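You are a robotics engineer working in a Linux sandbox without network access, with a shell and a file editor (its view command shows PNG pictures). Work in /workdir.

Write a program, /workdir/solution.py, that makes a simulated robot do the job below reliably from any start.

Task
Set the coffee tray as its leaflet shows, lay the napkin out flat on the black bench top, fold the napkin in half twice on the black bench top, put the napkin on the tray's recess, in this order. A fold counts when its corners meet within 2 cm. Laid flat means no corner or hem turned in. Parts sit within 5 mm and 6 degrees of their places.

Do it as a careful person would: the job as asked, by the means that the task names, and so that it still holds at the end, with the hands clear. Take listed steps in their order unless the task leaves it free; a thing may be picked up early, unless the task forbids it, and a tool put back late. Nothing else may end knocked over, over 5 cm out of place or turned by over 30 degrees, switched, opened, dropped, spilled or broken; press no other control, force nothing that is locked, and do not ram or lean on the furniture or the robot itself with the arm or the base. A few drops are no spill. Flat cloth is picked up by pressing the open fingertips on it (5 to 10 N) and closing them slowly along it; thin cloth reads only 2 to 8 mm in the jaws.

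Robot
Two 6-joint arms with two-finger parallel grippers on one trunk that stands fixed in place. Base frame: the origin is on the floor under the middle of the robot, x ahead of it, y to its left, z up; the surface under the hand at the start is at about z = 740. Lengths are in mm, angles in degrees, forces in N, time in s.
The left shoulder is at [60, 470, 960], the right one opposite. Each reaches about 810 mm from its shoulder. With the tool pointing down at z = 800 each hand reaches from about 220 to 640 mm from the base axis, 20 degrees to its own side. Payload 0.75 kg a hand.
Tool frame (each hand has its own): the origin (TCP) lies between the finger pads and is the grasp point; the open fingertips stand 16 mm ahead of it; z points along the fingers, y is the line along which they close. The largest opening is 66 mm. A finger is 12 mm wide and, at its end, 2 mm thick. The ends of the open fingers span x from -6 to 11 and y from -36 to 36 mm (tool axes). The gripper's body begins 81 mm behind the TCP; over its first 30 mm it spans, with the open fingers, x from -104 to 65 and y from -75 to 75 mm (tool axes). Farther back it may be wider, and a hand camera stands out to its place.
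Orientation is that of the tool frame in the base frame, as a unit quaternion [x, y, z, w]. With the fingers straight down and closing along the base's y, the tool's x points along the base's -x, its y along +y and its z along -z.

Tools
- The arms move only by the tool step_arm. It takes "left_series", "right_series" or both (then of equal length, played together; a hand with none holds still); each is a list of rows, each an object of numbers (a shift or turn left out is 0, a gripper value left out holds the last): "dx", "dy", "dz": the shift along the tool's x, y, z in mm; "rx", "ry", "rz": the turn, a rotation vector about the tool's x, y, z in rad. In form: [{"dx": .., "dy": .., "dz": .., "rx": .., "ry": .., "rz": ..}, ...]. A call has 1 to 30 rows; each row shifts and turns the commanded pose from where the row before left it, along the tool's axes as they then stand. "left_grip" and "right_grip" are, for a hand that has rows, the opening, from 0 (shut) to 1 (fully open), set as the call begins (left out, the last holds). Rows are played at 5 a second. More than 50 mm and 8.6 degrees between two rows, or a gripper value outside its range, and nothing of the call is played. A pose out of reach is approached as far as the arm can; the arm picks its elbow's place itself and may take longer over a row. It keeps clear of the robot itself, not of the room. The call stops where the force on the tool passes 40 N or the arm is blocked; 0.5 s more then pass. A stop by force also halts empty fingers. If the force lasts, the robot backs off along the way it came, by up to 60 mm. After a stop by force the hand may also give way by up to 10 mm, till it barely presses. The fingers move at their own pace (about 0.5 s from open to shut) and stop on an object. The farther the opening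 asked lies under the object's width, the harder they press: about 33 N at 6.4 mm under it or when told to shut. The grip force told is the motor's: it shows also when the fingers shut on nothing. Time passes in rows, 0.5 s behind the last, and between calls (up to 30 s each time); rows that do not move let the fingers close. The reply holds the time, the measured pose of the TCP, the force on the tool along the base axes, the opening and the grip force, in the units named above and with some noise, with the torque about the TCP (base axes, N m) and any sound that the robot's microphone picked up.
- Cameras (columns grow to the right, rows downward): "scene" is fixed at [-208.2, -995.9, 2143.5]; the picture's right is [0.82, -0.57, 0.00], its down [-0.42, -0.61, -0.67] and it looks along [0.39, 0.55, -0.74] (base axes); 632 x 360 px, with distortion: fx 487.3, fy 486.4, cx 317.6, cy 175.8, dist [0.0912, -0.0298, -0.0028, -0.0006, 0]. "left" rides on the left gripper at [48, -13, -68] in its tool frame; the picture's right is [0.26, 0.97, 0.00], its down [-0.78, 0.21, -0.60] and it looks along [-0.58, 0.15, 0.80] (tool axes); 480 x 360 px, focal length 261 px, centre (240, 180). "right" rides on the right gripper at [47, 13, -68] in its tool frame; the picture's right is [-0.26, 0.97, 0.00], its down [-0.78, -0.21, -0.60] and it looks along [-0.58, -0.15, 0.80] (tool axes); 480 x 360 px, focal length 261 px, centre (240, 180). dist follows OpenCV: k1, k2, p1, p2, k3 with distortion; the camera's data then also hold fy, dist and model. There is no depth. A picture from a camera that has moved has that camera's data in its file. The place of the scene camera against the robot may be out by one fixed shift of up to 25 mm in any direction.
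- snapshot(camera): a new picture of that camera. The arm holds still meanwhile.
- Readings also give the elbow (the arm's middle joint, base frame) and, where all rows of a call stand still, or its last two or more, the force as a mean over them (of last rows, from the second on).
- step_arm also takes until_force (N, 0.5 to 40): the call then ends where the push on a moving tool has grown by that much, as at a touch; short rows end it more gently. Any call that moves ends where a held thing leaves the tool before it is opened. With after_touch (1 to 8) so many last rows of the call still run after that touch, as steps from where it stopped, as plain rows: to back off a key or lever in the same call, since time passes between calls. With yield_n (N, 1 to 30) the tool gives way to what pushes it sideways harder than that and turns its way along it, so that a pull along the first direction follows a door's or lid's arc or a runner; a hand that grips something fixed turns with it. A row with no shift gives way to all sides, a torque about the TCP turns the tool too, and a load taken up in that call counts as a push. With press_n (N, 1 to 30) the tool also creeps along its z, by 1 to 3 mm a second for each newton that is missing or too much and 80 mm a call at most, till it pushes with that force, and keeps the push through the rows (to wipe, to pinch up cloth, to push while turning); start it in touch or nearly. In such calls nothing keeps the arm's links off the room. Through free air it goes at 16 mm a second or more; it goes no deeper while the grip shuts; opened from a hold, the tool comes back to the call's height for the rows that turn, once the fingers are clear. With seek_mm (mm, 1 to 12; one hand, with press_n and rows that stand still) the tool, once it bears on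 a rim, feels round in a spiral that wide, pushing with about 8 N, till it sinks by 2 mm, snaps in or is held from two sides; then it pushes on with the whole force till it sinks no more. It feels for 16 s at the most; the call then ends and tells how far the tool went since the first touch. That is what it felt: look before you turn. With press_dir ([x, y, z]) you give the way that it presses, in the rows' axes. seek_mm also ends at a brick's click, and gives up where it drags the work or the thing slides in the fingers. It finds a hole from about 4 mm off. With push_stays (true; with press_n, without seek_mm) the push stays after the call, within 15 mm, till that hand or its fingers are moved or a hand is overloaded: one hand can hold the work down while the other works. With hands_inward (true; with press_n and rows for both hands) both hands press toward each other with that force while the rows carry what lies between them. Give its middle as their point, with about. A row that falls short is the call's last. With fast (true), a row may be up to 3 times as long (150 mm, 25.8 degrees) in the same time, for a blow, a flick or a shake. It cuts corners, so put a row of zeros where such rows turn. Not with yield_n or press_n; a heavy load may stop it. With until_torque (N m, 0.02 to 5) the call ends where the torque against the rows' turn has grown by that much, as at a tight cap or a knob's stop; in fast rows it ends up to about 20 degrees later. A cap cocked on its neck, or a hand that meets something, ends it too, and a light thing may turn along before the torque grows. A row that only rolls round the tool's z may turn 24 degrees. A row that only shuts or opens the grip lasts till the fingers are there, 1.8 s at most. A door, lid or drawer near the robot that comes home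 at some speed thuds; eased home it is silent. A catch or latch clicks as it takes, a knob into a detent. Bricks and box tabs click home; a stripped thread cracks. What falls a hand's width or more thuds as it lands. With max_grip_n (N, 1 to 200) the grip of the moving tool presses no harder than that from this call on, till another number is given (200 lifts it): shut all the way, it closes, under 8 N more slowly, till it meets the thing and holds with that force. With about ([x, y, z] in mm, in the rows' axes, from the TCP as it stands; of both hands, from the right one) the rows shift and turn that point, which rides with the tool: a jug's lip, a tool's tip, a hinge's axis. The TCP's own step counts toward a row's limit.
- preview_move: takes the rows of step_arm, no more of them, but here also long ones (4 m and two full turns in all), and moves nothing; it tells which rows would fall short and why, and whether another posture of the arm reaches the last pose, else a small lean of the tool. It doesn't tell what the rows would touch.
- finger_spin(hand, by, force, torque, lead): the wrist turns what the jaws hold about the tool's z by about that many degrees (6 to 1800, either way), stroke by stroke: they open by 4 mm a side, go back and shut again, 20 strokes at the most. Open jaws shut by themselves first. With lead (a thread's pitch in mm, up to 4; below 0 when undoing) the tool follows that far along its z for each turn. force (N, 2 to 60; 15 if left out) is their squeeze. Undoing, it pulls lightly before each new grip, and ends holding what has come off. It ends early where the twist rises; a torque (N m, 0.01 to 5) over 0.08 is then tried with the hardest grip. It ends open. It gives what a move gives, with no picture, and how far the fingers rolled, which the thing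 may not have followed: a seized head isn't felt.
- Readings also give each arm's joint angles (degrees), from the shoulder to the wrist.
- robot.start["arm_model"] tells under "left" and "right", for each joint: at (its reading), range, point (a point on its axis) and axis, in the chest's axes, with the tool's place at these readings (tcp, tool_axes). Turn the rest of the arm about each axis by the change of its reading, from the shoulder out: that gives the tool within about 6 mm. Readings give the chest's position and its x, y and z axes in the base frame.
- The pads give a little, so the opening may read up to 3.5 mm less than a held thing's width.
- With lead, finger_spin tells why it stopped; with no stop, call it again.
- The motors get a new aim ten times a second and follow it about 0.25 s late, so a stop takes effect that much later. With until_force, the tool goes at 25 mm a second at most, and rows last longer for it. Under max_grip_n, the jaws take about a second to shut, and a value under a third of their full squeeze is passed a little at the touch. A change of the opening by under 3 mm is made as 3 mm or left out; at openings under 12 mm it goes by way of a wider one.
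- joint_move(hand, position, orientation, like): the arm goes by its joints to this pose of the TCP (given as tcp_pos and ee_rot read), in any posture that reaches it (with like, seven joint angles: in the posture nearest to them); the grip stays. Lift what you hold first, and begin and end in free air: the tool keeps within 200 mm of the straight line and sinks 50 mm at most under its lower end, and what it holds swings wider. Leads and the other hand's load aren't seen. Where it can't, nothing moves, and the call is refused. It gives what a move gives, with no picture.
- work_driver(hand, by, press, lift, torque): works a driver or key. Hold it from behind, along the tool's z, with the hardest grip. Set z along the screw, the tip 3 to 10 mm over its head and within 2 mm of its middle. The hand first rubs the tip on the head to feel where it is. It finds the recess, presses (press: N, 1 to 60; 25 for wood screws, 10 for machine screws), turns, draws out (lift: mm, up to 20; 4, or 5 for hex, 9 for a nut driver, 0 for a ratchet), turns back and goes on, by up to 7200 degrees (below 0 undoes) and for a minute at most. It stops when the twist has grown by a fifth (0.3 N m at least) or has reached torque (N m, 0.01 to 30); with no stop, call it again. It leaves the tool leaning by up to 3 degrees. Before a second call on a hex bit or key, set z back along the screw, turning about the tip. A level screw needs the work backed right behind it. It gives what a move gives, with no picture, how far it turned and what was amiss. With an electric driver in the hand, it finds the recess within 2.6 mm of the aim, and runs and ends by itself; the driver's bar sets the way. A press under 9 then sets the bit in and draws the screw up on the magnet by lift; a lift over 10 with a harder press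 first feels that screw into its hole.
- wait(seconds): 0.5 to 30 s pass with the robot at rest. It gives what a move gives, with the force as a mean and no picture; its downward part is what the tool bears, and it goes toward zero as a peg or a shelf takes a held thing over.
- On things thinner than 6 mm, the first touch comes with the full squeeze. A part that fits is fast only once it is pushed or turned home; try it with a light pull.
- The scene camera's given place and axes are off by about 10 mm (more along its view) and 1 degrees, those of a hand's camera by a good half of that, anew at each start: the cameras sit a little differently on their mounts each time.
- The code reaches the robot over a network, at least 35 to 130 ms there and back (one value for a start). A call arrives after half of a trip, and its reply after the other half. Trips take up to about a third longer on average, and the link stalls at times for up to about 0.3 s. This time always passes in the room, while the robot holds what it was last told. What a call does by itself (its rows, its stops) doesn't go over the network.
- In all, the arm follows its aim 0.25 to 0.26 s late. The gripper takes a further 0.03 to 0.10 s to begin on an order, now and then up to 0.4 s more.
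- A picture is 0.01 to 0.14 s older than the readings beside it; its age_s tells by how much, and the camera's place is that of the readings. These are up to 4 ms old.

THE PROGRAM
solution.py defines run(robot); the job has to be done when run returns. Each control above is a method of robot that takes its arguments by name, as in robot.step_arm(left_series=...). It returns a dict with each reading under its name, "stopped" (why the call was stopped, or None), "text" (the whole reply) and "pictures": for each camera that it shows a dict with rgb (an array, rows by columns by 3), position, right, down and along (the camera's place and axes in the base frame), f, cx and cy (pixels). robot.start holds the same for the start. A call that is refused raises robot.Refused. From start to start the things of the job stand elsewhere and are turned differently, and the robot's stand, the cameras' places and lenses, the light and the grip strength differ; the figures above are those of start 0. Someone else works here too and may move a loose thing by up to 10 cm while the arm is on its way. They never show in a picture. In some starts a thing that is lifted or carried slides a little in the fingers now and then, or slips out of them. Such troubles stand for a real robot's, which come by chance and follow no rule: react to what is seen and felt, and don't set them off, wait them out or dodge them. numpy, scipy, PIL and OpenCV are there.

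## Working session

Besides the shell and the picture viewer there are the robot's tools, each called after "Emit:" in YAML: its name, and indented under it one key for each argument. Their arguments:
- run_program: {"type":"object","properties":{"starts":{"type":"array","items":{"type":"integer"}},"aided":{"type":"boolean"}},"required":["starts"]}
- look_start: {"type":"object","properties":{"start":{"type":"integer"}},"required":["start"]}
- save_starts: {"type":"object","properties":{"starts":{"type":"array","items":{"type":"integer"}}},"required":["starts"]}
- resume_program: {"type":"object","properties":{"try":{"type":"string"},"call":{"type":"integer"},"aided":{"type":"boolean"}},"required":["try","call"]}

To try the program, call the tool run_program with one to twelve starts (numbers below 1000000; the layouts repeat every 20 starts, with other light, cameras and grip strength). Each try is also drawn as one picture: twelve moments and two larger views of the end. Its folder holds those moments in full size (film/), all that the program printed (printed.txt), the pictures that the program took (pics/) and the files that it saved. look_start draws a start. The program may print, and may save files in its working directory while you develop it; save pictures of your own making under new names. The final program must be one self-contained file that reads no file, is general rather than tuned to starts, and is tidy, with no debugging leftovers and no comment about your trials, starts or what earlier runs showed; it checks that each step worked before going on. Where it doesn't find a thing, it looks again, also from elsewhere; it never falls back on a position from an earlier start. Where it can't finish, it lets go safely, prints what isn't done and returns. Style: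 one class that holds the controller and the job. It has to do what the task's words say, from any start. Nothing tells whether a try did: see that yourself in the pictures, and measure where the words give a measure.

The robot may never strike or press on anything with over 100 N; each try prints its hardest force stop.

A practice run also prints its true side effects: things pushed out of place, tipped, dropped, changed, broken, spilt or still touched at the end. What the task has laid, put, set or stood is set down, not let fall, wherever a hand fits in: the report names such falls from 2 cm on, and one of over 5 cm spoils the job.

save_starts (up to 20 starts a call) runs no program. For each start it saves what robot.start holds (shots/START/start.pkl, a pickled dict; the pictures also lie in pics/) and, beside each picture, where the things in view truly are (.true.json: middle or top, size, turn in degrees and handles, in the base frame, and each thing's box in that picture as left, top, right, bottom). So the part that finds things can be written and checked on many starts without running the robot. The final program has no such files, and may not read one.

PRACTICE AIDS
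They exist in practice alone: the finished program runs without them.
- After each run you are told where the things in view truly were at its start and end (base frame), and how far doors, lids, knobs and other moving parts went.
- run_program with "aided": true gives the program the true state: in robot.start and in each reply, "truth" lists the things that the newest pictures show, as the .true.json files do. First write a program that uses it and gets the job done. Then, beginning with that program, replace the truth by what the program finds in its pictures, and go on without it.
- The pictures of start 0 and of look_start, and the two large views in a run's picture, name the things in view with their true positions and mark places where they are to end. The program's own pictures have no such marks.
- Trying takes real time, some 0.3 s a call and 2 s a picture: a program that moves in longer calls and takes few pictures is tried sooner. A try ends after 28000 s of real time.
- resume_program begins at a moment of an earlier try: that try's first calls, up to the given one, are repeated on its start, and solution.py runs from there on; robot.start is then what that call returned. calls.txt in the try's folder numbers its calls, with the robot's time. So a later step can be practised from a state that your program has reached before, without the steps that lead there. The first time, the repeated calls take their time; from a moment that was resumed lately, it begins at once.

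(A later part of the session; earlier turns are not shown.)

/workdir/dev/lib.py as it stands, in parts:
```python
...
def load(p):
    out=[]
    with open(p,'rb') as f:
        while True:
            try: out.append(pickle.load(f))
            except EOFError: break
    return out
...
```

Emit:
run_program:
  starts: [72,73,74,75,76,77,78,79,80,81,82,83]

```text
start 72: the program ran to its end; ended at 2706 s after 1441 calls; force stops 1, the hardest at 44 N; side effects: none; picture: runs/118_start72/film.png
truly, at the start (base frame, mm): small water glass middle [565.0, -245.0, 776.0], turned -92.0 degrees; brass candle dish middle [499.0, -237.0, 746.0], turned 3.0 degrees; mini pumpkin middle [736.0, -313.0, 763.0], turned -95.0 degrees; red sugar pot middle [415.0, -242.0, 759.0], turned -90.0 degrees; little cream jug middle [308.0, -231.0, 766.0], turned -127.0 degrees; little saucer middle [410.0, -313.0, 748.0], turned -178.0 degrees; green coffee cup middle [307.0, -320.0, 765.0], turned -90.0 degrees; wooden sugar lid middle [631.0, -323.0, 753.0], turned -55.0 degrees; night light candle middle [636.0, -227.0, 751.0], turned -1.0 degrees; napkin middle [457.0, 214.0, 756.0], its own corners [[531.0, 308.0, 741.0], [468.0, 239.0, 741.0], [313.0, 178.0, 752.0], [492.0, 195.0, 751.0]], 27% lying open; black bench top top [545.0, 33.0, 740.0], turned 90.0 degrees; tray's recess top [391.0, -72.0, 748.0], turned -90.0 degrees; oak coffee tray middle [460.0, -72.0, 749.0], turned -90.0 degrees; pin frog middle [315.0, -435.0, 750.0], turned -90.0 degrees; raffia spool middle [395.0, -435.0, 754.0], turned -90.0 degrees
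truly, at the end (base frame, mm): small water glass middle [592.0, -2.0, 784.0], turned -141.0 degrees; brass candle dish middle [590.0, -75.0, 754.0], turned 20.0 degrees; mini pumpkin middle [591.0, -146.0, 771.0], turned -93.0 degrees; red sugar pot middle [520.0, -1.0, 767.0], turned -90.0 degrees; little cream jug middle [521.0, -73.0, 774.0], turned -92.0 degrees; little saucer middle [520.0, -146.0, 756.0], turned -166.0 degrees; green coffee cup middle [519.0, -156.0, 778.0], turned -87.0 degrees; wooden sugar lid middle [521.0, 0.0, 792.0], turned -32.0 degrees; night light candle middle [592.0, -75.0, 763.0], turned -30.0 degrees; napkin middle [360.0, 103.0, 759.0], its own corners [[393.0, 62.0, 741.0], [407.0, -49.0, 758.0], [368.0, 43.0, 742.0], [370.0, 147.0, 743.0]], 32% lying open; black bench top top [545.0, 33.0, 740.0], turned 90.0 degrees; pin frog middle [315.0, -435.0, 750.0], turned -90.0 degrees; raffia spool middle [395.0, -435.0, 754.0], turned -90.0 degrees; brown box right front ear middle [317.0, -592.0, 741.0], turned to -0.0 degrees (shut 90.0, open 0.0); brown box inner wall middle [430.0, -532.0, 741.0], turned to -0.0 degrees (shut 90.0, open 0.0); stem tape middle [475.0, -435.0, 749.0], turned -90.0 degrees
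truly, parts that move: brown box inner wall turns from 90 (shut) to 0 (open) degrees: -0 at the start, -0 to -0 on the way, -0 at the end; brown box right front ear turns from 90 (shut) to 0 (open) degrees: -0 at the start, -0 to -0 on the way, -0 at the end
Stopped: the napkin could not be laid flat
Not done: laying the napkin flat, folding the napkin, putting the napkin on the recess.

start 73: the program ran to its end; ended at 2742 s after 1396 calls; force stops 0; side effects: none; picture: runs/118_start73/film.png
truly, at the start (base frame, mm): small water glass middle [597.0, -153.0, 776.0], turned -92.0 degrees; brass candle dish middle [509.0, -165.0, 746.0], turned -83.0 degrees; mini pumpkin middle [604.0, -225.0, 763.0], turned -86.0 degrees; red sugar pot middle [414.0, -143.0, 759.0], turned -74.0 degrees; little cream jug middle [334.0, -129.0, 766.0], turned 69.0 degrees; little saucer middle [387.0, -220.0, 748.0], turned -90.0 degrees; green coffee cup middle [300.0, -227.0, 765.0], turned 106.0 degrees; wooden sugar lid middle [471.0, -234.0, 753.0], turned 0.0 degrees; night light candle middle [682.0, -210.0, 751.0], turned 21.0 degrees; napkin middle [478.0, 300.0, 755.0], its own corners [[501.0, 412.0, 741.0], [460.0, 335.0, 741.0], [339.0, 251.0, 741.0], [481.0, 225.0, 745.0]], 26% lying open; black bench top top [545.0, 133.0, 740.0], turned 90.0 degrees; tray's recess top [391.0, 28.0, 748.0], turned -90.0 degrees; brown box right back ear middle [317.0, -707.0, 741.0], turned to 0.0 degrees (shut 90.0, open 0.0); brown box back wall middle [430.0, -708.0, 741.0], turned to -0.0 degrees (shut 90.0, open 0.0); brown box right lid wing middle [328.0, -814.0, 741.0], turned to 0.0 degrees (shut 90.0, open 0.0); brown box right side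 middle [317.0, -599.0, 741.0], turned to -0.0 degrees (shut 90.0, open 0.0)
truly, at the end (base frame, mm): small water glass middle [593.0, 100.0, 784.0], turned -68.0 degrees; brass candle dish middle [592.0, 28.0, 754.0], turned -18.0 degrees; mini pumpkin middle [592.0, -44.0, 771.0], turned -54.0 degrees; red sugar pot middle [521.0, 101.0, 767.0], turned -2.0 degrees; little cream jug middle [520.0, 27.0, 774.0], turned -91.0 degrees; little saucer middle [522.0, -43.0, 756.0], turned -78.0 degrees; green coffee cup middle [522.0, -53.0, 778.0], turned -92.0 degrees; wooden sugar lid middle [522.0, 101.0, 792.0], turned 54.0 degrees; night light candle middle [592.0, 30.0, 763.0], turned 51.0 degrees; napkin middle [443.0, 364.0, 754.0], its own corners [[470.0, 361.0, 744.0], [361.0, 249.0, 741.0], [466.0, 369.0, 750.0], [530.0, 464.0, 741.0]], 42% lying open; black bench top top [545.0, 133.0, 740.0], turned 90.0 degrees; brown box right front ear middle [317.0, -492.0, 741.0], turned to -0.0 degrees (shut 90.0, open 0.0); pin frog middle [315.0, -335.0, 750.0], turned -90.0 degrees; raffia spool middle [395.0, -335.0, 754.0], turned -90.0 degrees; brown box inner wall middle [430.0, -432.0, 741.0], turned to -0.0 degrees (shut 90.0, open 0.0); brown box wall top middle [430.0, -461.0, 741.0], turned to -0.0 degrees (shut 90.0, open 0.0)
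truly, parts that move: brown box right back ear turns from 90 (shut) to 0 (open) degrees: 0 at the start, 0 to 0 on the way, 0 at the end; brown box back wall turns from 90 (shut) to 0 (open) degrees: -0 at the start, -0 to -0 on the way, -0 at the end; brown box right lid wing turns from 90 (shut) to 0 (open) degrees: 0 at the start, 0 to 0 on the way, 0 at the end; brown box right side turns from 90 (shut) to 0 (open) degrees: -0 at the start, -0 to -0 on the way, -0 at the end; brown box right front ear turns from 90 (shut) to 0 (open) degrees: -0 at the start, -0 to -0 on the way, -0 at the end; brown box inner wall turns from 90 (shut) to 0 (open) degrees: -0 at the start, -0 to -0 on the way, -0 at the end; brown box wall top turns from 90 (shut) to 0 (open) degrees: -0 at the start, -0 to -0 on the way, -0 at the end
Stopped: the napkin could not be laid flat
Not done: laying the napkin flat, folding the napkin, putting the napkin on the recess.

start 74: the program ran to its end; ended at 2772 s after 1466 calls; force stops 0; side effects: none; picture: runs/118_start74/film.png
truly, at the start (base frame, mm): small water glass middle [697.0, -239.0, 776.0], turned -1.0 degrees; brass candle dish middle [525.0, -351.0, 746.0], turned -9.0 degrees; mini pumpkin middle [692.0, -410.0, 763.0], turned -45.0 degrees; red sugar pot middle [430.0, -341.0, 759.0], turned -92.0 degrees; little cream jug middle [319.0, -344.0, 766.0], turned 90.0 degrees; little saucer middle [388.0, -422.0, 748.0], turned -89.0 degrees; green coffee cup middle [307.0, -420.0, 765.0], turned -90.0 degrees; wooden sugar lid middle [518.0, -439.0, 753.0], turned 101.0 degrees; night light candle middle [617.0, -408.0, 751.0], turned -22.0 degrees; napkin middle [403.0, 73.0, 756.0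], its own corners [[458.0, 170.0, 750.0], [405.0, 103.0, 741.0], [279.0, 5.0, 748.0], [470.0, 54.0, 741.0]], 27% lying open; black bench top top [545.0, -67.0, 740.0], turned 90.0 degrees; tray's recess top [391.0, -172.0, 748.0], turned -90.0 degrees; oak coffee tray middle [460.0, -172.0, 749.0], turned -90.0 degrees; raffia spool middle [395.0, -535.0, 754.0], turned -90.0 degrees; pin frog middle [315.0, -535.0, 750.0], turned -90.0 degrees; stem tape middle [475.0, -535.0, 749.0], turned -90.0 degrees
truly, at the end (base frame, mm): small water glass middle [592.0, -99.0, 784.0], turned 18.0 degrees; brass candle dish middle [593.0, -172.0, 754.0], turned 52.0 degrees; mini pumpkin middle [591.0, -246.0, 771.0], turned 19.0 degrees; red sugar pot middle [521.0, -99.0, 767.0], turned -98.0 degrees; little cream jug middle [519.0, -171.0, 774.0], turned -90.0 degrees; little saucer middle [520.0, -244.0, 756.0], turned -52.0 degrees; green coffee cup middle [521.0, -252.0, 778.0], turned -88.0 degrees; wooden sugar lid middle [521.0, -99.0, 792.0], turned 101.0 degrees; night light candle middle [593.0, -173.0, 763.0], turned 34.0 degrees; napkin middle [420.0, 145.0, 743.0], its own corners [[275.0, 286.0, 750.0], [278.0, 4.0, 741.0], [544.0, 3.0, 748.0], [547.0, 282.0, 748.0]], 91% lying open; black bench top top [545.0, -67.0, 740.0], turned 90.0 degrees; tray's recess top [390.0, -172.0, 748.0], turned -90.0 degrees; pin frog middle [315.0, -535.0, 750.0], turned -90.0 degrees; raffia spool middle [395.0, -535.0, 754.0], turned -90.0 degrees; stem tape middle [475.0, -535.0, 749.0], turned -90.0 degrees; brown box inner wall middle [430.0, -632.0, 741.0], turned to -0.0 degrees (shut 90.0, open 0.0)
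truly, parts that move: brown box inner wall turns from 90 (shut) to 0 (open) degrees: -0 at the start, -0 to -0 on the way, -0 at the end
Stopped: the napkin could not be laid flat
Not done: laying the napkin flat, folding the napkin, putting the napkin on the recess.

start 75: the program ran to its end; ended at 2715 s after 1471 calls; force stops 0; side effects: none; picture: runs/118_start75/film.png
truly, at the start (base frame, mm): small water glass middle [600.0, -250.0, 776.0], turned -89.0 degrees; brass candle dish middle [697.0, -267.0, 746.0], turned 11.0 degrees; mini pumpkin middle [611.0, -322.0, 763.0], turned -100.0 degrees; red sugar pot middle [514.0, -243.0, 759.0], turned 80.0 degrees; little cream jug middle [299.0, -226.0, 766.0], turned -85.0 degrees; little saucer middle [389.0, -308.0, 748.0], turned -101.0 degrees; green coffee cup middle [307.0, -320.0, 765.0], turned -90.0 degrees; wooden sugar lid middle [465.0, -320.0, 753.0], turned -90.0 degrees; night light candle middle [538.0, -324.0, 751.0], turned -113.0 degrees; napkin middle [399.0, 175.0, 760.0], its own corners [[439.0, 279.0, 741.0], [398.0, 198.0, 741.0], [292.0, 108.0, 741.0], [416.0, 177.0, 778.0]], 22% lying open; black bench top top [545.0, 33.0, 740.0], turned 90.0 degrees; tray's recess top [391.0, -72.0, 748.0], turned -90.0 degrees; oak coffee tray middle [460.0, -72.0, 749.0], turned -90.0 degrees; pin frog middle [315.0, -435.0, 750.0], turned -90.0 degrees; raffia spool middle [395.0, -435.0, 754.0], turned -90.0 degrees; stem tape middle [475.0, -435.0, 749.0], turned -90.0 degrees
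truly, at the end (base frame, mm): small water glass middle [595.0, 1.0, 784.0], turned -125.0 degrees; brass candle dish middle [592.0, -70.0, 754.0], turned 28.0 degrees; mini pumpkin middle [593.0, -146.0, 771.0], turned -55.0 degrees; red sugar pot middle [522.0, 0.0, 767.0], turned 92.0 degrees; little cream jug middle [522.0, -73.0, 774.0], turned -91.0 degrees; little saucer middle [523.0, -145.0, 756.0], turned -83.0 degrees; green coffee cup middle [523.0, -153.0, 778.0], turned -87.0 degrees; wooden sugar lid middle [522.0, -1.0, 792.0], turned -64.0 degrees; night light candle middle [592.0, -72.0, 763.0], turned -91.0 degrees; napkin middle [421.0, 217.0, 743.0], its own corners [[279.0, 363.0, 741.0], [286.0, 84.0, 741.0], [554.0, 66.0, 745.0], [565.0, 355.0, 741.0]], 94% lying open; black bench top top [545.0, 33.0, 740.0], turned 90.0 degrees; tray's recess top [391.0, -72.0, 748.0], turned -90.0 degrees; pin frog middle [315.0, -435.0, 750.0], turned -90.0 degrees; raffia spool middle [395.0, -435.0, 754.0], turned -90.0 degrees; brown box right front ear middle [317.0, -592.0, 741.0], turned to -0.0 degrees (shut 90.0, open 0.0); brown box inner wall middle [430.0, -532.0, 741.0], turned to -0.0 degrees (shut 90.0, open 0.0)
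truly, parts that move: brown box inner wall turns from 90 (shut) to 0 (open) degrees: -0 at the start, -0 to -0 on the way, -0 at the end; brown box wall top turns from 90 (shut) to 0 (open) degrees: -0 at the start, -0 to -0 on the way, -0 at the end; brown box front wall turns from 90 (shut) to 0 (open) degrees: -0 at the start, -0 to -0 on the way, -0 at the end; brown box right front ear turns from 90 (shut) to 0 (open) degrees: -0 at the start, -0 to -0 on the way, -0 at the end
Stopped: the napkin could not be laid flat
Not done: laying the napkin flat, folding the napkin, putting the napkin on the recess.

start 76: the program ran to its end; ended at 864 s after 466 calls; force stops 0; side effects: none; picture: runs/118_start76/film.png
truly, at the start (base frame, mm): small water glass middle [594.0, -329.0, 776.0], turned -98.0 degrees; brass candle dish middle [476.0, -332.0, 746.0], turned -88.0 degrees; mini pumpkin middle [696.0, -265.0, 763.0], turned -49.0 degrees; red sugar pot middle [406.0, -330.0, 759.0], turned -86.0 degrees; little cream jug middle [336.0, -331.0, 766.0], turned -96.0 degrees; little saucer middle [389.0, -413.0, 748.0], turned -86.0 degrees; green coffee cup middle [286.0, -414.0, 765.0], turned 112.0 degrees; wooden sugar lid middle [485.0, -405.0, 753.0], turned -86.0 degrees; night light candle middle [759.0, -377.0, 751.0], turned -42.0 degrees; napkin middle [430.0, 156.0, 761.0], its own corners [[428.0, 277.0, 741.0], [425.0, 175.0, 740.0], [343.0, 54.0, 741.0], [377.0, 92.0, 788.0]], 23% lying open; black bench top top [545.0, -67.0, 740.0], turned 90.0 degrees; tray's recess top [391.0, -172.0, 748.0], turned -90.0 degrees; oak coffee tray middle [460.0, -172.0, 749.0], turned -90.0 degrees; raffia spool middle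 [395.0, -535.0, 754.0], turned -90.0 degrees; pin frog middle [315.0, -535.0, 750.0], turned -90.0 degrees; stem tape middle [475.0, -535.0, 749.0], turned -90.0 degrees
truly, at the end (base frame, mm): small water glass middle [591.0, -101.0, 784.0], turned -80.0 degrees; brass candle dish middle [591.0, -171.0, 754.0], turned -166.0 degrees; mini pumpkin middle [591.0, -245.0, 771.0], turned -19.0 degrees; red sugar pot middle [519.0, -100.0, 767.0], turned -122.0 degrees; little cream jug middle [520.0, -172.0, 774.0], turned -89.0 degrees; little saucer middle [521.0, -246.0, 756.0], turned -56.0 degrees; green coffee cup middle [519.0, -254.0, 778.0], turned -89.0 degrees; wooden sugar lid middle [520.0, -100.0, 792.0], turned -74.0 degrees; night light candle middle [592.0, -171.0, 763.0], turned -126.0 degrees; napkin middle [385.0, -173.0, 751.0], its own corners [[459.0, -99.0, 749.0], [445.0, -102.0, 758.0], [460.0, -112.0, 752.0], [449.0, -98.0, 751.0]], 27% lying open; tray's recess top [388.0, -172.0, 748.0], turned -90.0 degrees; pin frog middle [315.0, -535.0, 750.0], turned -90.0 degrees; raffia spool middle [395.0, -535.0, 754.0], turned -90.0 degrees; stem tape middle [475.0, -535.0, 749.0], turned -90.0 degrees; brown box inner wall middle [430.0, -632.0, 741.0], turned to -0.0 degrees (shut 90.0, open 0.0); brown box right front ear middle [317.0, -692.0, 741.0], turned to -0.0 degrees (shut 90.0, open 0.0)
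truly, parts that move: brown box inner wall turns from 90 (shut) to 0 (open) degrees: -0 at the start, -0 to -0 on the way, -0 at the end; brown box right front ear turns from 90 (shut) to 0 (open) degrees: -0 at the start, -0 to -0 on the way, -0 at the end; brown box wall top turns from 90 (shut) to 0 (open) degrees: -0 at the start, -0 to -0 on the way, -0 at the end
The tray is set, and the folded napkin lies on its recess.

start 77: the program ran to its end; ended at 2798 s after 1457 calls; force stops 0; side effects: none; picture: runs/118_start77/film.png
truly, at the start (base frame, mm): small water glass middle [644.0, -238.0, 776.0], turned -112.0 degrees; brass candle dish middle [524.0, -237.0, 746.0], turned -97.0 degrees; mini pumpkin middle [618.0, -321.0, 763.0], turned -91.0 degrees; red sugar pot middle [431.0, -241.0, 759.0], turned 73.0 degrees; little cream jug middle [326.0, -225.0, 766.0], turned 93.0 degrees; little saucer middle [383.0, -325.0, 748.0], turned -92.0 degrees; green coffee cup middle [307.0, -320.0, 765.0], turned -90.0 degrees; wooden sugar lid middle [465.0, -315.0, 753.0], turned -180.0 degrees; night light candle middle [539.0, -301.0, 751.0], turned -88.0 degrees; napkin middle [394.0, 193.0, 762.0], its own corners [[414.0, 298.0, 741.0], [381.0, 221.0, 741.0], [302.0, 113.0, 741.0], [449.0, 206.0, 768.0]], 20% lying open; black bench top top [545.0, 33.0, 740.0], turned 90.0 degrees; tray's recess top [391.0, -72.0, 748.0], turned -90.0 degrees; stem tape middle [475.0, -435.0, 749.0], turned -90.0 degrees; raffia spool middle [395.0, -435.0, 754.0], turned -90.0 degrees; votive middle [555.0, -430.0, 753.0], turned -90.0 degrees; pin frog middle [315.0, -435.0, 750.0], turned -90.0 degrees
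truly, at the end (base frame, mm): small water glass middle [592.0, 2.0, 784.0], turned -129.0 degrees; brass candle dish middle [593.0, -71.0, 754.0], turned -175.0 degrees; mini pumpkin middle [594.0, -144.0, 771.0], turned -55.0 degrees; red sugar pot middle [522.0, 2.0, 767.0], turned 85.0 degrees; little cream jug middle [514.0, -75.0, 778.0], turned 69.0 degrees; little saucer middle [524.0, -144.0, 756.0], turned -45.0 degrees; green coffee cup middle [522.0, -152.0, 778.0], turned -90.0 degrees; wooden sugar lid middle [523.0, 3.0, 792.0], turned 7.0 degrees; night light candle middle [592.0, -72.0, 763.0], turned -64.0 degrees; napkin middle [420.0, 217.0, 743.0], its own corners [[275.0, 352.0, 750.0], [554.0, 362.0, 752.0], [566.0, 77.0, 747.0], [276.0, 74.0, 744.0]], 89% lying open; black bench top top [545.0, 33.0, 740.0], turned 90.0 degrees; tray's recess top [391.0, -72.0, 748.0], turned -90.0 degrees; pin frog middle [315.0, -435.0, 750.0], turned -90.0 degrees; raffia spool middle [395.0, -435.0, 754.0], turned -90.0 degrees; brown box right front ear middle [317.0, -592.0, 741.0], turned to -0.0 degrees (shut 90.0, open 0.0); brown box inner wall middle [430.0, -532.0, 741.0], turned to -0.0 degrees (shut 90.0, open 0.0)
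truly, parts that move: brown box right front ear turns from 90 (shut) to 0 (open) degrees: -0 at the start, -0 to -0 on the way, -0 at the end; brown box inner wall turns from 90 (shut) to 0 (open) degrees: -0 at the start, -0 to -0 on the way, -0 at the end
Stopped: the napkin could not be laid flat
Not done: laying the napkin flat, folding the napkin, putting the napkin on the recess.

start 78: the program ran to its end; ended at 54 s after 24 calls; force stops 0; side effects: none; picture: runs/118_start78/film.png
truly, at the start (base frame, mm): small water glass middle [719.0, -221.0, 776.0], turned -93.0 degrees; brass candle dish middle [708.0, -390.0, 746.0], turned -120.0 degrees; mini pumpkin middle [694.0, -288.0, 763.0], turned 88.0 degrees; red sugar pot middle [480.0, -338.0, 759.0], turned -21.0 degrees; little cream jug middle [385.0, -346.0, 766.0], turned -89.0 degrees; little saucer middle [391.0, -420.0, 748.0], turned -93.0 degrees; green coffee cup middle [302.0, -410.0, 765.0], turned -92.0 degrees; wooden sugar lid middle [475.0, -425.0, 753.0], turned -91.0 degrees; night light candle middle [546.0, -415.0, 751.0], turned -176.0 degrees; napkin middle [461.0, 151.0, 757.0], its own corners [[473.0, 265.0, 742.0], [462.0, 170.0, 741.0], [375.0, 50.0, 741.0], [509.0, 177.0, 765.0]], 23% lying open; black bench top top [545.0, -67.0, 740.0], turned 90.0 degrees; oak coffee tray middle [460.0, -172.0, 749.0], turned -90.0 degrees; raffia spool middle [395.0, -535.0, 754.0], turned -90.0 degrees; stem tape middle [475.0, -535.0, 749.0], turned -90.0 degrees; pin frog middle [315.0, -535.0, 750.0], turned -90.0 degrees; votive middle [555.0, -530.0, 753.0], turned -90.0 degrees
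truly, at the end (base frame, mm): small water glass middle [719.0, -221.0, 776.0], turned -93.0 degrees; brass candle dish middle [708.0, -390.0, 746.0], turned -120.0 degrees; mini pumpkin middle [694.0, -288.0, 763.0], turned 88.0 degrees; red sugar pot middle [480.0, -338.0, 759.0], turned -21.0 degrees; little cream jug middle [385.0, -346.0, 766.0], turned -89.0 degrees; little saucer middle [391.0, -420.0, 748.0], turned -93.0 degrees; green coffee cup middle [302.0, -410.0, 765.0], turned -92.0 degrees; wooden sugar lid middle [475.0, -425.0, 753.0], turned -91.0 degrees; night light candle middle [546.0, -415.0, 751.0], turned -176.0 degrees; napkin middle [461.0, 151.0, 757.0], its own corners [[473.0, 265.0, 742.0], [462.0, 170.0, 741.0], [375.0, 50.0, 741.0], [509.0, 177.0, 765.0]], 23% lying open; black bench top top [545.0, -67.0, 740.0], turned 90.0 degrees; tray's recess top [391.0, -172.0, 748.0], turned -90.0 degrees; pin frog middle [315.0, -535.0, 750.0], turned -90.0 degrees; raffia spool middle [395.0, -535.0, 754.0], turned -90.0 degrees; stem tape middle [475.0, -535.0, 749.0], turned -90.0 degrees; brown box inner wall middle [430.0, -632.0, 741.0], turned to -0.0 degrees (shut 90.0, open 0.0)
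truly, parts that move: brown box inner wall turns from 90 (shut) to 0 (open) degrees: -0 at the start, -0 to -0 on the way, -0 at the end; brown box right front ear turns from 90 (shut) to 0 (open) degrees: -0 at the start, -0 to -0 on the way, -0 at the end
Stopped: the left arm could not be calibrated on the tray
Not done: setting the glass, setting the dish, setting the candle, setting the pumpkin, setting the pot, setting the lid, setting the jug, setting the saucer, setting the cup, laying the napkin flat, folding the napkin, putting the napkin on the recess.

start 79: the program ran to its end; ended at 648 s after 339 calls; force stops 0; side effects: none; picture: runs/118_start79/film.png
truly, at the start (base frame, mm): small water glass middle [681.0, -197.0, 776.0], turned -161.0 degrees; brass candle dish middle [466.0, -245.0, 746.0], turned 24.0 degrees; mini pumpkin middle [593.0, -242.0, 763.0], turned -55.0 degrees; red sugar pot middle [387.0, -253.0, 759.0], turned -86.0 degrees; little cream jug middle [311.0, -238.0, 766.0], turned -124.0 degrees; little saucer middle [384.0, -360.0, 748.0], turned 95.0 degrees; green coffee cup middle [307.0, -320.0, 765.0], turned -90.0 degrees; wooden sugar lid middle [484.0, -328.0, 753.0], turned -92.0 degrees; night light candle middle [668.0, -323.0, 751.0], turned -88.0 degrees; napkin middle [480.0, 219.0, 761.0], its own corners [[551.0, 318.0, 741.0], [500.0, 231.0, 741.0], [360.0, 159.0, 741.0], [507.0, 199.0, 748.0]], 22% lying open; black bench top top [545.0, 33.0, 740.0], turned 90.0 degrees; tray's recess top [391.0, -72.0, 748.0], turned -90.0 degrees; oak coffee tray middle [460.0, -72.0, 749.0], turned -90.0 degrees; raffia spool middle [395.0, -435.0, 754.0], turned -90.0 degrees; pin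 frog middle [315.0, -435.0, 750.0], turned -90.0 degrees; stem tape middle [475.0, -435.0, 749.0], turned -90.0 degrees
truly, at the end (base frame, mm): small water glass middle [593.0, 0.0, 788.0], turned -160.0 degrees; mini pumpkin middle [593.0, -242.0, 763.0], turned -55.0 degrees; red sugar pot middle [387.0, -253.0, 759.0], turned -86.0 degrees; little cream jug middle [311.0, -238.0, 766.0], turned -124.0 degrees; little saucer middle [384.0, -360.0, 748.0], turned 95.0 degrees; green coffee cup middle [307.0, -320.0, 765.0], turned -90.0 degrees; wooden sugar lid middle [484.0, -328.0, 753.0], turned -92.0 degrees; night light candle middle [668.0, -323.0, 751.0], turned -88.0 degrees; napkin middle [480.0, 219.0, 761.0], its own corners [[551.0, 318.0, 741.0], [500.0, 231.0, 741.0], [360.0, 159.0, 741.0], [507.0, 199.0, 748.0]], 22% lying open; black bench top top [545.0, 33.0, 740.0], turned 90.0 degrees; tray's recess top [391.0, -72.0, 748.0], turned -90.0 degrees; pin frog middle [315.0, -435.0, 750.0], turned -90.0 degrees; raffia spool middle [395.0, -435.0, 754.0], turned -90.0 degrees; brown box right front ear middle [317.0, -592.0, 741.0], turned to -0.0 degrees (shut 90.0, open 0.0); brown box inner wall middle [430.0, -532.0, 741.0], turned to -0.0 degrees (shut 90.0, open 0.0); stem tape middle [475.0, -435.0, 749.0], turned -90.0 degrees
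truly, parts that move: brown box right front ear turns from 90 (shut) to 0 (open) degrees: -0 at the start, -0 to -0 on the way, -0 at the end; brown box inner wall turns from 90 (shut) to 0 (open) degrees: -0 at the start, -0 to -0 on the way, -0 at the end; brown box wall top turns from 90 (shut) to 0 (open) degrees: -0 at the start, -0 to -0 on the way, -0 at the end
Stopped: the glass could not be set
Not done: setting the glass, setting the dish, setting the candle, setting the pumpkin, setting the pot, setting the lid, setting the jug, setting the saucer, setting the cup, laying the napkin flat, folding the napkin, putting the napkin on the recess.

start 80: the program ran to its end; ended at 2805 s after 1518 calls; force stops 0; side effects: none; picture: runs/118_start80/film.png
truly, at the start (base frame, mm): small water glass middle [610.0, -238.0, 776.0], turned -57.0 degrees; brass candle dish middle [504.0, -238.0, 746.0], turned -80.0 degrees; mini pumpkin middle [724.0, -266.0, 763.0], turned -94.0 degrees; red sugar pot middle [415.0, -242.0, 759.0], turned -90.0 degrees; little cream jug middle [333.0, -235.0, 766.0], turned -163.0 degrees; little saucer middle [381.0, -321.0, 748.0], turned -96.0 degrees; green coffee cup middle [298.0, -318.0, 765.0], turned -84.0 degrees; wooden sugar lid middle [482.0, -319.0, 753.0], turned -84.0 degrees; night light candle middle [590.0, -313.0, 751.0], turned -112.0 degrees; napkin middle [500.0, 206.0, 757.0], its own corners [[496.0, 313.0, 742.0], [490.0, 222.0, 740.0], [450.0, 119.0, 741.0], [461.0, 116.0, 743.0]], 21% lying open; black bench top top [545.0, 33.0, 740.0], turned 90.0 degrees; tray's recess top [391.0, -72.0, 748.0], turned -90.0 degrees; oak coffee tray middle [460.0, -72.0, 749.0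], turned -90.0 degrees; raffia spool middle [395.0, -435.0, 754.0], turned -90.0 degrees; pin frog middle [315.0, -435.0, 750.0], turned -90.0 degrees; stem tape middle [475.0, -435.0, 749.0], turned -90.0 degrees
truly, at the end (base frame, mm): small water glass middle [591.0, -1.0, 784.0], turned -87.0 degrees; brass candle dish middle [592.0, -73.0, 754.0], turned -76.0 degrees; mini pumpkin middle [596.0, -144.0, 771.0], turned -90.0 degrees; red sugar pot middle [521.0, 1.0, 767.0], turned -60.0 degrees; little cream jug middle [520.0, -74.0, 774.0], turned -88.0 degrees; little saucer middle [521.0, -145.0, 756.0], turned -65.0 degrees; green coffee cup middle [522.0, -154.0, 778.0], turned -88.0 degrees; wooden sugar lid middle [522.0, 1.0, 792.0], turned -72.0 degrees; night light candle middle [593.0, -72.0, 763.0], turned -82.0 degrees; napkin middle [408.0, 208.0, 748.0], its own corners [[537.0, 352.0, 741.0], [274.0, 329.0, 741.0], [265.0, 101.0, 749.0], [478.0, 106.0, 750.0]], 72% lying open; black bench top top [545.0, 33.0, 740.0], turned 90.0 degrees; tray's recess top [391.0, -72.0, 748.0], turned -90.0 degrees; pin frog middle [315.0, -435.0, 750.0], turned -90.0 degrees; raffia spool middle [395.0, -435.0, 754.0], turned -90.0 degrees; brown box right front ear middle [317.0, -592.0, 741.0], turned to -0.0 degrees (shut 90.0, open 0.0); brown box inner wall middle [430.0, -532.0, 741.0], turned to -0.0 degrees (shut 90.0, open 0.0)
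truly, parts that move: brown box right front ear turns from 90 (shut) to 0 (open) degrees: -0 at the start, -0 to -0 on the way, -0 at the end; brown box inner wall turns from 90 (shut) to 0 (open) degrees: -0 at the start, -0 to -0 on the way, -0 at the end
Stopped: the napkin could not be laid flat
Not done: laying the napkin flat, folding the napkin, putting the napkin on the recess.

start 81: the program ran to its end; ended at 2798 s after 1413 calls; force stops 1, the hardest at 40 N; side effects: none; picture: runs/118_start81/film.png
truly, at the start (base frame, mm): small water glass middle [688.0, -274.0, 776.0], turned 17.0 degrees; brass candle dish middle [511.0, -239.0, 746.0], turned -103.0 degrees; mini pumpkin middle [604.0, -284.0, 763.0], turned -176.0 degrees; red sugar pot middle [408.0, -233.0, 759.0], turned -177.0 degrees; little cream jug middle [331.0, -224.0, 766.0], turned -93.0 degrees; little saucer middle [389.0, -319.0, 748.0], turned 1.0 degrees; green coffee cup middle [307.0, -320.0, 765.0], turned -90.0 degrees; wooden sugar lid middle [465.0, -320.0, 753.0], turned -90.0 degrees; night light candle middle [530.0, -308.0, 751.0], turned -99.0 degrees; napkin middle [443.0, 202.0, 761.0], its own corners [[493.0, 308.0, 741.0], [439.0, 227.0, 741.0], [359.0, 118.0, 741.0], [485.0, 200.0, 760.0]], 23% lying open; black bench top top [545.0, 33.0, 740.0], turned 90.0 degrees; tray's recess top [391.0, -72.0, 748.0], turned -90.0 degrees; oak coffee tray middle [460.0, -72.0, 749.0], turned -90.0 degrees; raffia spool middle [395.0, -435.0, 754.0], turned -90.0 degrees; pin frog middle [315.0, -435.0, 750.0], turned -90.0 degrees; stem tape middle [475.0, -435.0, 749.0], turned -90.0 degrees
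truly, at the end (base frame, mm): small water glass middle [594.0, -1.0, 784.0], turned 41.0 degrees; brass candle dish middle [592.0, -73.0, 754.0], turned -85.0 degrees; mini pumpkin middle [594.0, -146.0, 771.0], turned -162.0 degrees; red sugar pot middle [522.0, -1.0, 767.0], turned 105.0 degrees; little cream jug middle [523.0, -74.0, 774.0], turned -89.0 degrees; little saucer middle [525.0, -146.0, 756.0], turned 32.0 degrees; green coffee cup middle [524.0, -155.0, 778.0], turned -88.0 degrees; wooden sugar lid middle [522.0, -1.0, 792.0], turned -47.0 degrees; night light candle middle [592.0, -74.0, 763.0], turned -75.0 degrees; napkin middle [345.0, 250.0, 750.0], its own corners [[411.0, 385.0, 741.0], [393.0, 253.0, 743.0], [290.0, 62.0, 741.0], [405.0, 305.0, 756.0]], 30% lying open; black bench top top [545.0, 33.0, 740.0], turned 90.0 degrees; tray's recess top [391.0, -74.0, 748.0], turned -90.0 degrees; pin frog middle [315.0, -435.0, 750.0], turned -90.0 degrees; raffia spool middle [395.0, -435.0, 754.0], turned -90.0 degrees; brown box right front ear middle [317.0, -592.0, 741.0], turned to -0.0 degrees (shut 90.0, open 0.0); brown box inner wall middle [430.0, -532.0, 741.0], turned to -0.0 degrees (shut 90.0, open 0.0)
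truly, parts that move: brown box right front ear turns from 90 (shut) to 0 (open) degrees: -0 at the start, -0 to -0 on the way, -0 at the end; brown box inner wall turns from 90 (shut) to 0 (open) degrees: -0 at the start, -0 to -0 on the way, -0 at the end; brown box wall top turns from 90 (shut) to 0 (open) degrees: -0 at the start, -0 to -0 on the way, -0 at the end
Stopped: the napkin could not be laid flat
Not done: laying the napkin flat, folding the napkin, putting the napkin on the recess.

start 82: the program ran to its end; ended at 2729 s after 1509 calls; force stops 0; side effects: none; picture: runs/118_start82/film.png
truly, at the start (base frame, mm): small water glass middle [723.0, -265.0, 776.0], turned 140.0 degrees; brass candle dish middle [681.0, -425.0, 746.0], turned 75.0 degrees; mini pumpkin middle [697.0, -350.0, 763.0], turned 99.0 degrees; red sugar pot middle [354.0, -461.0, 759.0], turned -77.0 degrees; little cream jug middle [536.0, -343.0, 766.0], turned 96.0 degrees; little saucer middle [430.0, -359.0, 748.0], turned 71.0 degrees; green coffee cup middle [300.0, -361.0, 765.0], turned -79.0 degrees; wooden sugar lid middle [494.0, -455.0, 753.0], turned -147.0 degrees; night light candle middle [602.0, -407.0, 751.0], turned 108.0 degrees; napkin middle [416.0, 140.0, 760.0], its own corners [[466.0, 237.0, 741.0], [413.0, 145.0, 741.0], [336.0, 71.0, 741.0], [308.0, 144.0, 741.0]], 22% lying open; black bench top top [545.0, -67.0, 740.0], turned 90.0 degrees; tray's recess top [391.0, -172.0, 748.0], turned -90.0 degrees; oak coffee tray middle [460.0, -172.0, 749.0], turned -90.0 degrees; pin frog middle [315.0, -535.0, 750.0], turned -90.0 degrees; raffia spool middle [395.0, -535.0, 754.0], turned -90.0 degrees; stem tape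 middle [475.0, -535.0, 749.0], turned -90.0 degrees
truly, at the end (base frame, mm): small water glass middle [593.0, -99.0, 784.0], turned 152.0 degrees; brass candle dish middle [593.0, -172.0, 754.0], turned 38.0 degrees; red sugar pot middle [519.0, -98.0, 767.0], turned -158.0 degrees; wooden sugar lid middle [519.0, -98.0, 792.0], turned -129.0 degrees; night light candle middle [593.0, -172.0, 763.0], turned -175.0 degrees; napkin middle [388.0, 190.0, 747.0], its own corners [[281.0, 291.0, 745.0], [299.0, 8.0, 747.0], [304.0, 272.0, 745.0], [558.0, 284.0, 748.0]], 49% lying open; tray's recess top [390.0, -171.0, 748.0], turned -90.0 degrees; pin frog middle [315.0, -535.0, 750.0], turned -90.0 degrees; raffia spool middle [395.0, -535.0, 754.0], turned -90.0 degrees; stem tape middle [475.0, -535.0, 749.0], turned -90.0 degrees; brown box inner wall middle [430.0, -632.0, 741.0], turned to -0.0 degrees (shut 90.0, open 0.0); brown box right front ear middle [317.0, -692.0, 741.0], turned to -0.0 degrees (shut 90.0, open 0.0); brown box wall top middle [430.0, -661.0, 741.0], turned to -0.0 degrees (shut 90.0, open 0.0); votive middle [555.0, -530.0, 753.0], turned -90.0 degrees; brown box front wall middle [430.0, -691.0, 741.0], turned to -0.0 degrees (shut 90.0, open 0.0); oak coffee tray middle [459.0, -171.0, 749.0], turned -90.0 degrees
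truly, parts that move: brown box inner wall turns from 90 (shut) to 0 (open) degrees: -0 at the start, -0 to -0 on the way, -0 at the end; brown box wall top turns from 90 (shut) to 0 (open) degrees: -0 at the start, -0 to -0 on the way, -0 at the end; brown box right front ear turns from 90 (shut) to 0 (open) degrees: -0 at the start, -0 to -0 on the way, -0 at the end; brown box front wall turns from 90 (shut) to 0 (open) degrees: -0 at the start, -0 to -0 on the way, -0 at the end
Stopped: the napkin could not be laid flat
Not done: laying the napkin flat, folding the napkin, putting the napkin on the recess.

start 83: the program ran to its end; ended at 2804 s after 1482 calls; force stops 0; side effects: none; picture: runs/118_start83/film.png
truly, at the start (base frame, mm): small water glass middle [720.0, -286.0, 776.0], turned -63.0 degrees; brass candle dish middle [595.0, -343.0, 746.0], turned 164.0 degrees; mini pumpkin middle [755.0, -382.0, 763.0], turned -146.0 degrees; red sugar pot middle [467.0, -345.0, 759.0], turned -162.0 degrees; little cream jug middle [367.0, -344.0, 766.0], turned -61.0 degrees; little saucer middle [387.0, -420.0, 748.0], turned -90.0 degrees; green coffee cup middle [287.0, -413.0, 765.0], turned -95.0 degrees; wooden sugar lid middle [465.0, -420.0, 753.0], turned -90.0 degrees; night light candle middle [578.0, -421.0, 751.0], turned 58.0 degrees; napkin middle [404.0, 101.0, 757.0], its own corners [[471.0, 205.0, 748.0], [407.0, 130.0, 741.0], [288.0, 36.0, 741.0], [438.0, 72.0, 760.0]], 24% lying open; black bench top top [545.0, -67.0, 740.0], turned 90.0 degrees; tray's recess top [391.0, -172.0, 748.0], turned -90.0 degrees; oak coffee tray middle [460.0, -172.0, 749.0], turned -90.0 degrees; raffia spool middle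 [395.0, -535.0, 754.0], turned -90.0 degrees; pin frog middle [315.0, -535.0, 750.0], turned -90.0 degrees; stem tape middle [475.0, -535.0, 749.0], turned -90.0 degrees
truly, at the end (base frame, mm): small water glass middle [591.0, -100.0, 784.0], turned -44.0 degrees; mini pumpkin middle [594.0, -244.0, 771.0], turned 163.0 degrees; red sugar pot middle [521.0, -99.0, 767.0], turned 167.0 degrees; little cream jug middle [520.0, -172.0, 774.0], turned -90.0 degrees; wooden sugar lid middle [520.0, -99.0, 792.0], turned -85.0 degrees; night light candle middle [592.0, -172.0, 763.0], turned 112.0 degrees; napkin middle [397.0, 124.0, 744.0], its own corners [[508.0, -37.0, 753.0], [554.0, 250.0, 741.0], [277.0, 285.0, 741.0], [321.0, 28.0, 741.0]], 86% lying open; tray's recess top [390.0, -172.0, 748.0], turned -90.0 degrees; pin frog middle [315.0, -535.0, 750.0], turned -90.0 degrees; raffia spool middle [395.0, -535.0, 754.0], turned -90.0 degrees; stem tape middle [475.0, -535.0, 749.0], turned -90.0 degrees; brown box inner wall middle [430.0, -632.0, 741.0], turned to -0.0 degrees (shut 90.0, open 0.0); brown box right front ear middle [317.0, -692.0, 741.0], turned to -0.0 degrees (shut 90.0, open 0.0); brown box wall top middle [430.0, -661.0, 741.0], turned to -0.0 degrees (shut 90.0, open 0.0); votive middle [555.0, -530.0, 753.0], turned -90.0 degrees; brown box front wall middle [430.0, -691.0, 741.0], turned to -0.0 degrees (shut 90.0, open 0.0)
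truly, parts that move: brown box inner wall turns from 90 (shut) to 0 (open) degrees: -0 at the start, -0 to -0 on the way, -0 at the end; brown box wall top turns from 90 (shut) to 0 (open) degrees: -0 at the start, -0 to -0 on the way, -0 at the end; brown box right front ear turns from 90 (shut) to 0 (open) degrees: -0 at the start, -0 to -0 on the way, -0 at the end; brown box front wall turns from 90 (shut) to 0 (open) degrees: -0 at the start, -0 to -0 on the way, -0 at the end
Stopped: the napkin could not be laid flat
Not done: laying the napkin flat, folding the napkin, putting the napkin on the recess.
```

```bash
cd /workdir; cp dev/final_8000.py solution.py; sed -n '1,4p;440,452p' runs/118_start76/calls.txt | cut -c1-260; ls runs/118_start78 runs/118_start78/pics; grep -n "def calibrate_arm" -A32 src/30_tray.py; grep -n "def locate_tray" -A22 src/30_tray.py
```

```text
1 0.8 s joint_move
2 4.2 s step_arm
3 4.9 s joint_move
4 6.5 s step_arm
440 819.1 s step_arm
441 821.3 s step_arm
442 825.5 s step_arm
443 826.7 s step_arm
444 828.0 s step_arm
445 829.4 s step_arm
446 830.8 s step_arm
447 832.1 s step_arm
448 833.7 s step_arm
449 837.5 s step_arm
450 841.1 s step_arm
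451 841.1 s snapshot
452 844.3 s step_arm
runs/118_start78:
calls.txt
film
film.png
pics
printed.txt
solution.py

runs/118_start78/pics:
000_left.json
000_left.png
000_right.json
000_right.png
000_scene.json
000_scene.png
006_scene.json
006_scene.png
008_right.json
008_right.png
012_left.json
012_left.png
015_left.json
015_left.png
017_left.json
017_left.png
020_left.json
020_left.png
022_left.json
022_left.png
025_left.json
025_left.png
029_left.json
029_left.png
244:    def calibrate_arm(self, hand):
245-        good = 0
246-        for position, axes in self.survey_poses(hand):
247-            self.swing_to(hand, position, axes, gap=OPENING, rest=3)
248-            view = self.snap(hand)
249-            good += self.calibrate(view, search=True)
250-            self.log("calibrate", hand, view.q.round(), getattr(view, "fit", None), self.estimate[TRAY_POSE], [round(s.miss) for s in self.sightings]) #DEV
251-        if good < 4:
252-            raise self.Trouble("the %s arm could not be calibrated on the tray" % hand)
225:    def locate_tray(self):
226-        """Finds the tray and calibrates both arms on it."""
227-        views = [self.make_view(hand, self.robot.start["pictures"][hand]) for hand in SIDE]
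228-        for hand in SIDE:
229-            self.take_posture(hand, self.joints(hand))
230-            self.park(hand)
231-        pose = self.find_tray(views + [self.snap("scene")])
232-        for hand in SIDE:
233-            if pose is None:
234-                self.swing_to(hand, [330.0, -200.0 * SIDE[hand], 1060.0], tool_axes(35.0 * SIDE[hand]), gap=OPENING)
235-                views.append(self.snap(hand))
236-                self.park(hand)
237-                pose = self.find_tray(views)
238-        if pose is None:
239-            raise self.Trouble("the tray was not found")
240-        self.estimate[TRAY_POSE] = pose
241-        self.calibrate(self.look_down("right", self.on_tray([0.0, 0.0, PLATE_Z]), 400), search=True)
242-        self.park("right")
243-
244-    def calibrate_arm(self, hand):
245-        good = 0
246-        for position, axes in self.survey_poses(hand):
247-            self.swing_to(hand, position, axes, gap=OPENING, rest=3)
```

```bash
cd /workdir; grep -n "def set_tray" -B2 -A48 src/45_parts_move.py; python3 - <<'E'
import cv2,glob,numpy as np
F=sorted(glob.glob('runs/118_start78/pics/*.png'))
ims=[cv2.resize(cv2.imread(f),(320,240)) for f in F][:18]
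for im,f in zip(ims,F): cv2.putText(im,f.split('/')[-1],(3,15),0,.5,(0,255,255))
ims+=[0*ims[0]]*(-len(ims)%5)
cv2.imwrite('/tmp/m.png',np.vstack([np.hstack(ims[k:k+5]) for k in range(0,len(ims),5)]))
E
```

```text
298-        self.park("right")
299-
300:    def set_tray(self):
301-        """Sets all parts in the leaflet's order."""
302-        self.survey_parts()
303-        for name in PARTS:
304-            self.set_part(name)
305-            self.mark(name) #DEV
306-        self.look_over_tray(1.25)
```

View /tmp/m.png

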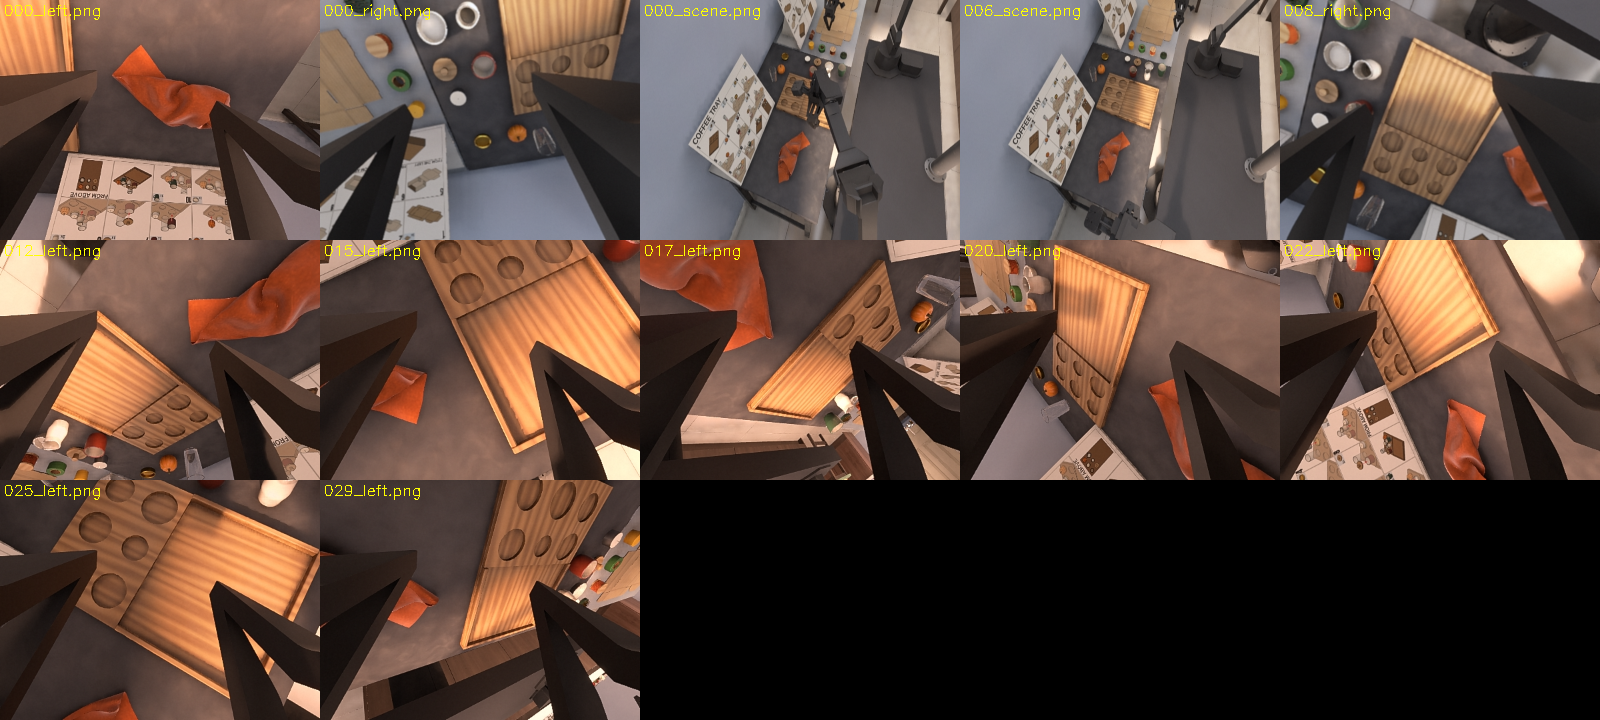

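```bash
cd /workdir; python3 - <<'E'
import glob,json,numpy as np,cv2,itertools
rows=[]
for s in (72,73,74,75,76,77,80,81,82,83):
    F=sorted(glob.glob('runs/118_start%d/pics/*.json'%s),key=lambda f:int(f.split('/')[-1].split('_')[0])); seq=[];ims=[]
    for f in F:
        n=int(f.split('/')[-1].split('_')[0])
        if 'scene' in f or n<300: continue
        j=json.load(open(f)); p=np.array(j['position']); a=np.array(j['along'])
        if a[2]>-.5: continue
        d=(740-p[2])/a[2]; h='right' in f
        t=('R' if h and 262<d<292 and (p+d*a)[0]<430 else 'r') if h else 'S' if 455<d<490 else 'A' if 340<d<368 else 'B' if 260<d<285 else '.'
        if t in 'RSAB': seq.append((t,f))
    G=[(k,list(g)) for k,g in itertools.groupby(seq,key=lambda e:e[0])]
    print(s,' '.join('%s%d'%(k,len(g)//2) for k,g in G))
    ims=[]
    for k,g in G:
        if k in 'ABR':
            im=cv2.resize(cv2.imread(g[-1][1][:-4]+'png')[30:330,70:410],(170,150),interpolation=cv2.INTER_AREA); cv2.putText(im,'%d %s%d'%(s,k,len(g)//2),(2,12),0,.45,(0,255,255)); ims.append(im)
    rows.append(np.hstack((ims+[np.zeros((150,170,3),np.uint8)]*11)[:11]))
cv2.imwrite('/tmp/m.png',np.vstack(rows))
E
grep -n "def calibrate(" -A48 src/30_tray.py | cut -c1-170
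```

```text
72 S2 B0 S3 A2 B3 S2 B0 S15 B0 S17 A1 S2 B0 S5 A1 S2 B0 S13
73 B1 S2 B0 S2 B0 S2 B0 S2 B0 S2 B0 S2 B0 S2 B0 S3 B0 S2 B0 S1 B0 S2 B0 S2 B0 S13
74 S2 B0 S12 A2 B3 S2 B0 S2 A2 B1 S2 B0 S5 B0 S2 B0 S15 B0 S3 B0
75 S2 B0 S3 A2 B1 S2 B0 S2 B0 S6 B0 S2 B0 S1 B0 S14 B0 S9 B0 S14 B0 S2 B0
76 S2 A1 B3 R2
77 B0 S2 B0 S8 A1 S2 B0 S2 B0 S2 B0 S2 B0 S2 B0 S2 B0 S1 B0 S2 B0 S2 B0 S14 B0 S3 B0
80 S1 B0 S1 B0 S1 B0 A0 S5 B0 S13 B0 S2 B0 S1 B0 S2 B0 S5 B0 S14 B0 S2 B0 S2 B0
81 S1 B0 S2 B0 S4 B0 S14 B0 S2 B0 S1 B0 S2 B0 S1 B0 S2 B0 S2 B0 S14 B0 S1 B0 S2 B0
82 S2 B0 S2 B0 S1 B0 S1 B0 S2 B0 S4 B0 S3 A1 S2 B0 S10 A1 S2 B0 S3 B0 S2 B0 S14 B0
83 S1 B0 S5 B0 S14 A2 B3 S2 B0 S14 B0 S2 B0 S3 B0 S2 B0 S2 B0 S1 B0 S2 B0 S1 B0
158:    def calibrate(self, view, drift=0.1, search=False):
159-        """Refines the arm's errors and the tray's pose from one picture; tells whether the tray was seen in it.
160-
161-        `drift` is how far the tray may have been nudged since the last picture; with `search` it may be anywhere.
162-        """
163-        tray = self.find_tray([view]) if search else self.estimate[TRAY_POSE]
164-        self.parts.update({name: self.place_of(name, tray) for name in self.done})
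165-        sighting = None if tray is None else self.sight_tray(view, tray, 18.0 if search else 6.0)
166-        if sighting:
167-            sighting.drift = drift
168-            self.sightings.append(sighting)
169-            self.adjust()
170-            if length(self.sighting_miss(sighting, self.estimate[np.r_[ERRORS[view.camera], TRAY_POSE]])) > 8:
171-                sighting.drift = 100.0
172-                self.adjust()
173-            self.place_view(view)
174-            left_side = self.to_tray(self.on_tray([[-TRAY_HALF[0], TRAY_HALF[1], 0], [100, TRAY_HALF[1], 0]]), self.bench)
175-            self.inroad = np.clip(left_side[:, 1].max() - BENCH_FREE[0, 1] - 3, 0, 60)
176-        self.parts.update({name: self.place_of(name) for name in self.done})
177-        return sighting is not None
178-
179-    def tray_stayed(self, view, drift):
180-        """Calibrates on a picture; tells whether what shows of the tray lies where it is thought to."""
181-        return self.calibrate(view, drift) or not view.doubts_tray
182-
183-    def seek_tray(self):
184-        """Finds the tray anew, when a picture tells that it has been moved."""
185-        self.use("right")
186-        middle = self.on_tray([0.0, 0.0, PLATE_Z])
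187-        for distance, aside in ((400, 0), (400, 40), (330, -40)):
188-            view = self.look_down("right", middle, distance, bearing(middle - self.shoulder("right")) + aside)
189-            if self.calibrate(view, 30.0, search=True):
190-                break
191-        self.log("SEEK TRAY", getattr(view, "fit", None), self.estimate[TRAY_POSE], self.inroad) #DEV
192-
193-    @staticmethod
194-    def finger_pieces(gap):
195-        """Corners of convex pieces that make up the fingers."""
196-        return [np.array([(x, side * (gap / 2 + y), z) for z, *spans in FINGER_SECTIONS[k:k + 2]
197-                          for x in spans[:2] for y in spans[2:]]) for side in (-1, 1) for k in (0, 1)]
198-
199-    def survey_poses(self, hand, count=7):
200-        """Poses, as unlike each other as can be, from which the hand's camera sees most of the tray."""
201-        target = self.on_tray([30.0, 0.0, PLATE_Z])
202-        outward = bearing(target - self.shoulder(hand))
203-        view = self.make_view(hand, self.robot.start["pictures"][hand])
204-        marks = self.on_tray(self.tray_edges(np.zeros(3))[0])
205-        poses, joints = [], []
206-        for swing, tilt, roll, distance, back in itertools.product(
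```

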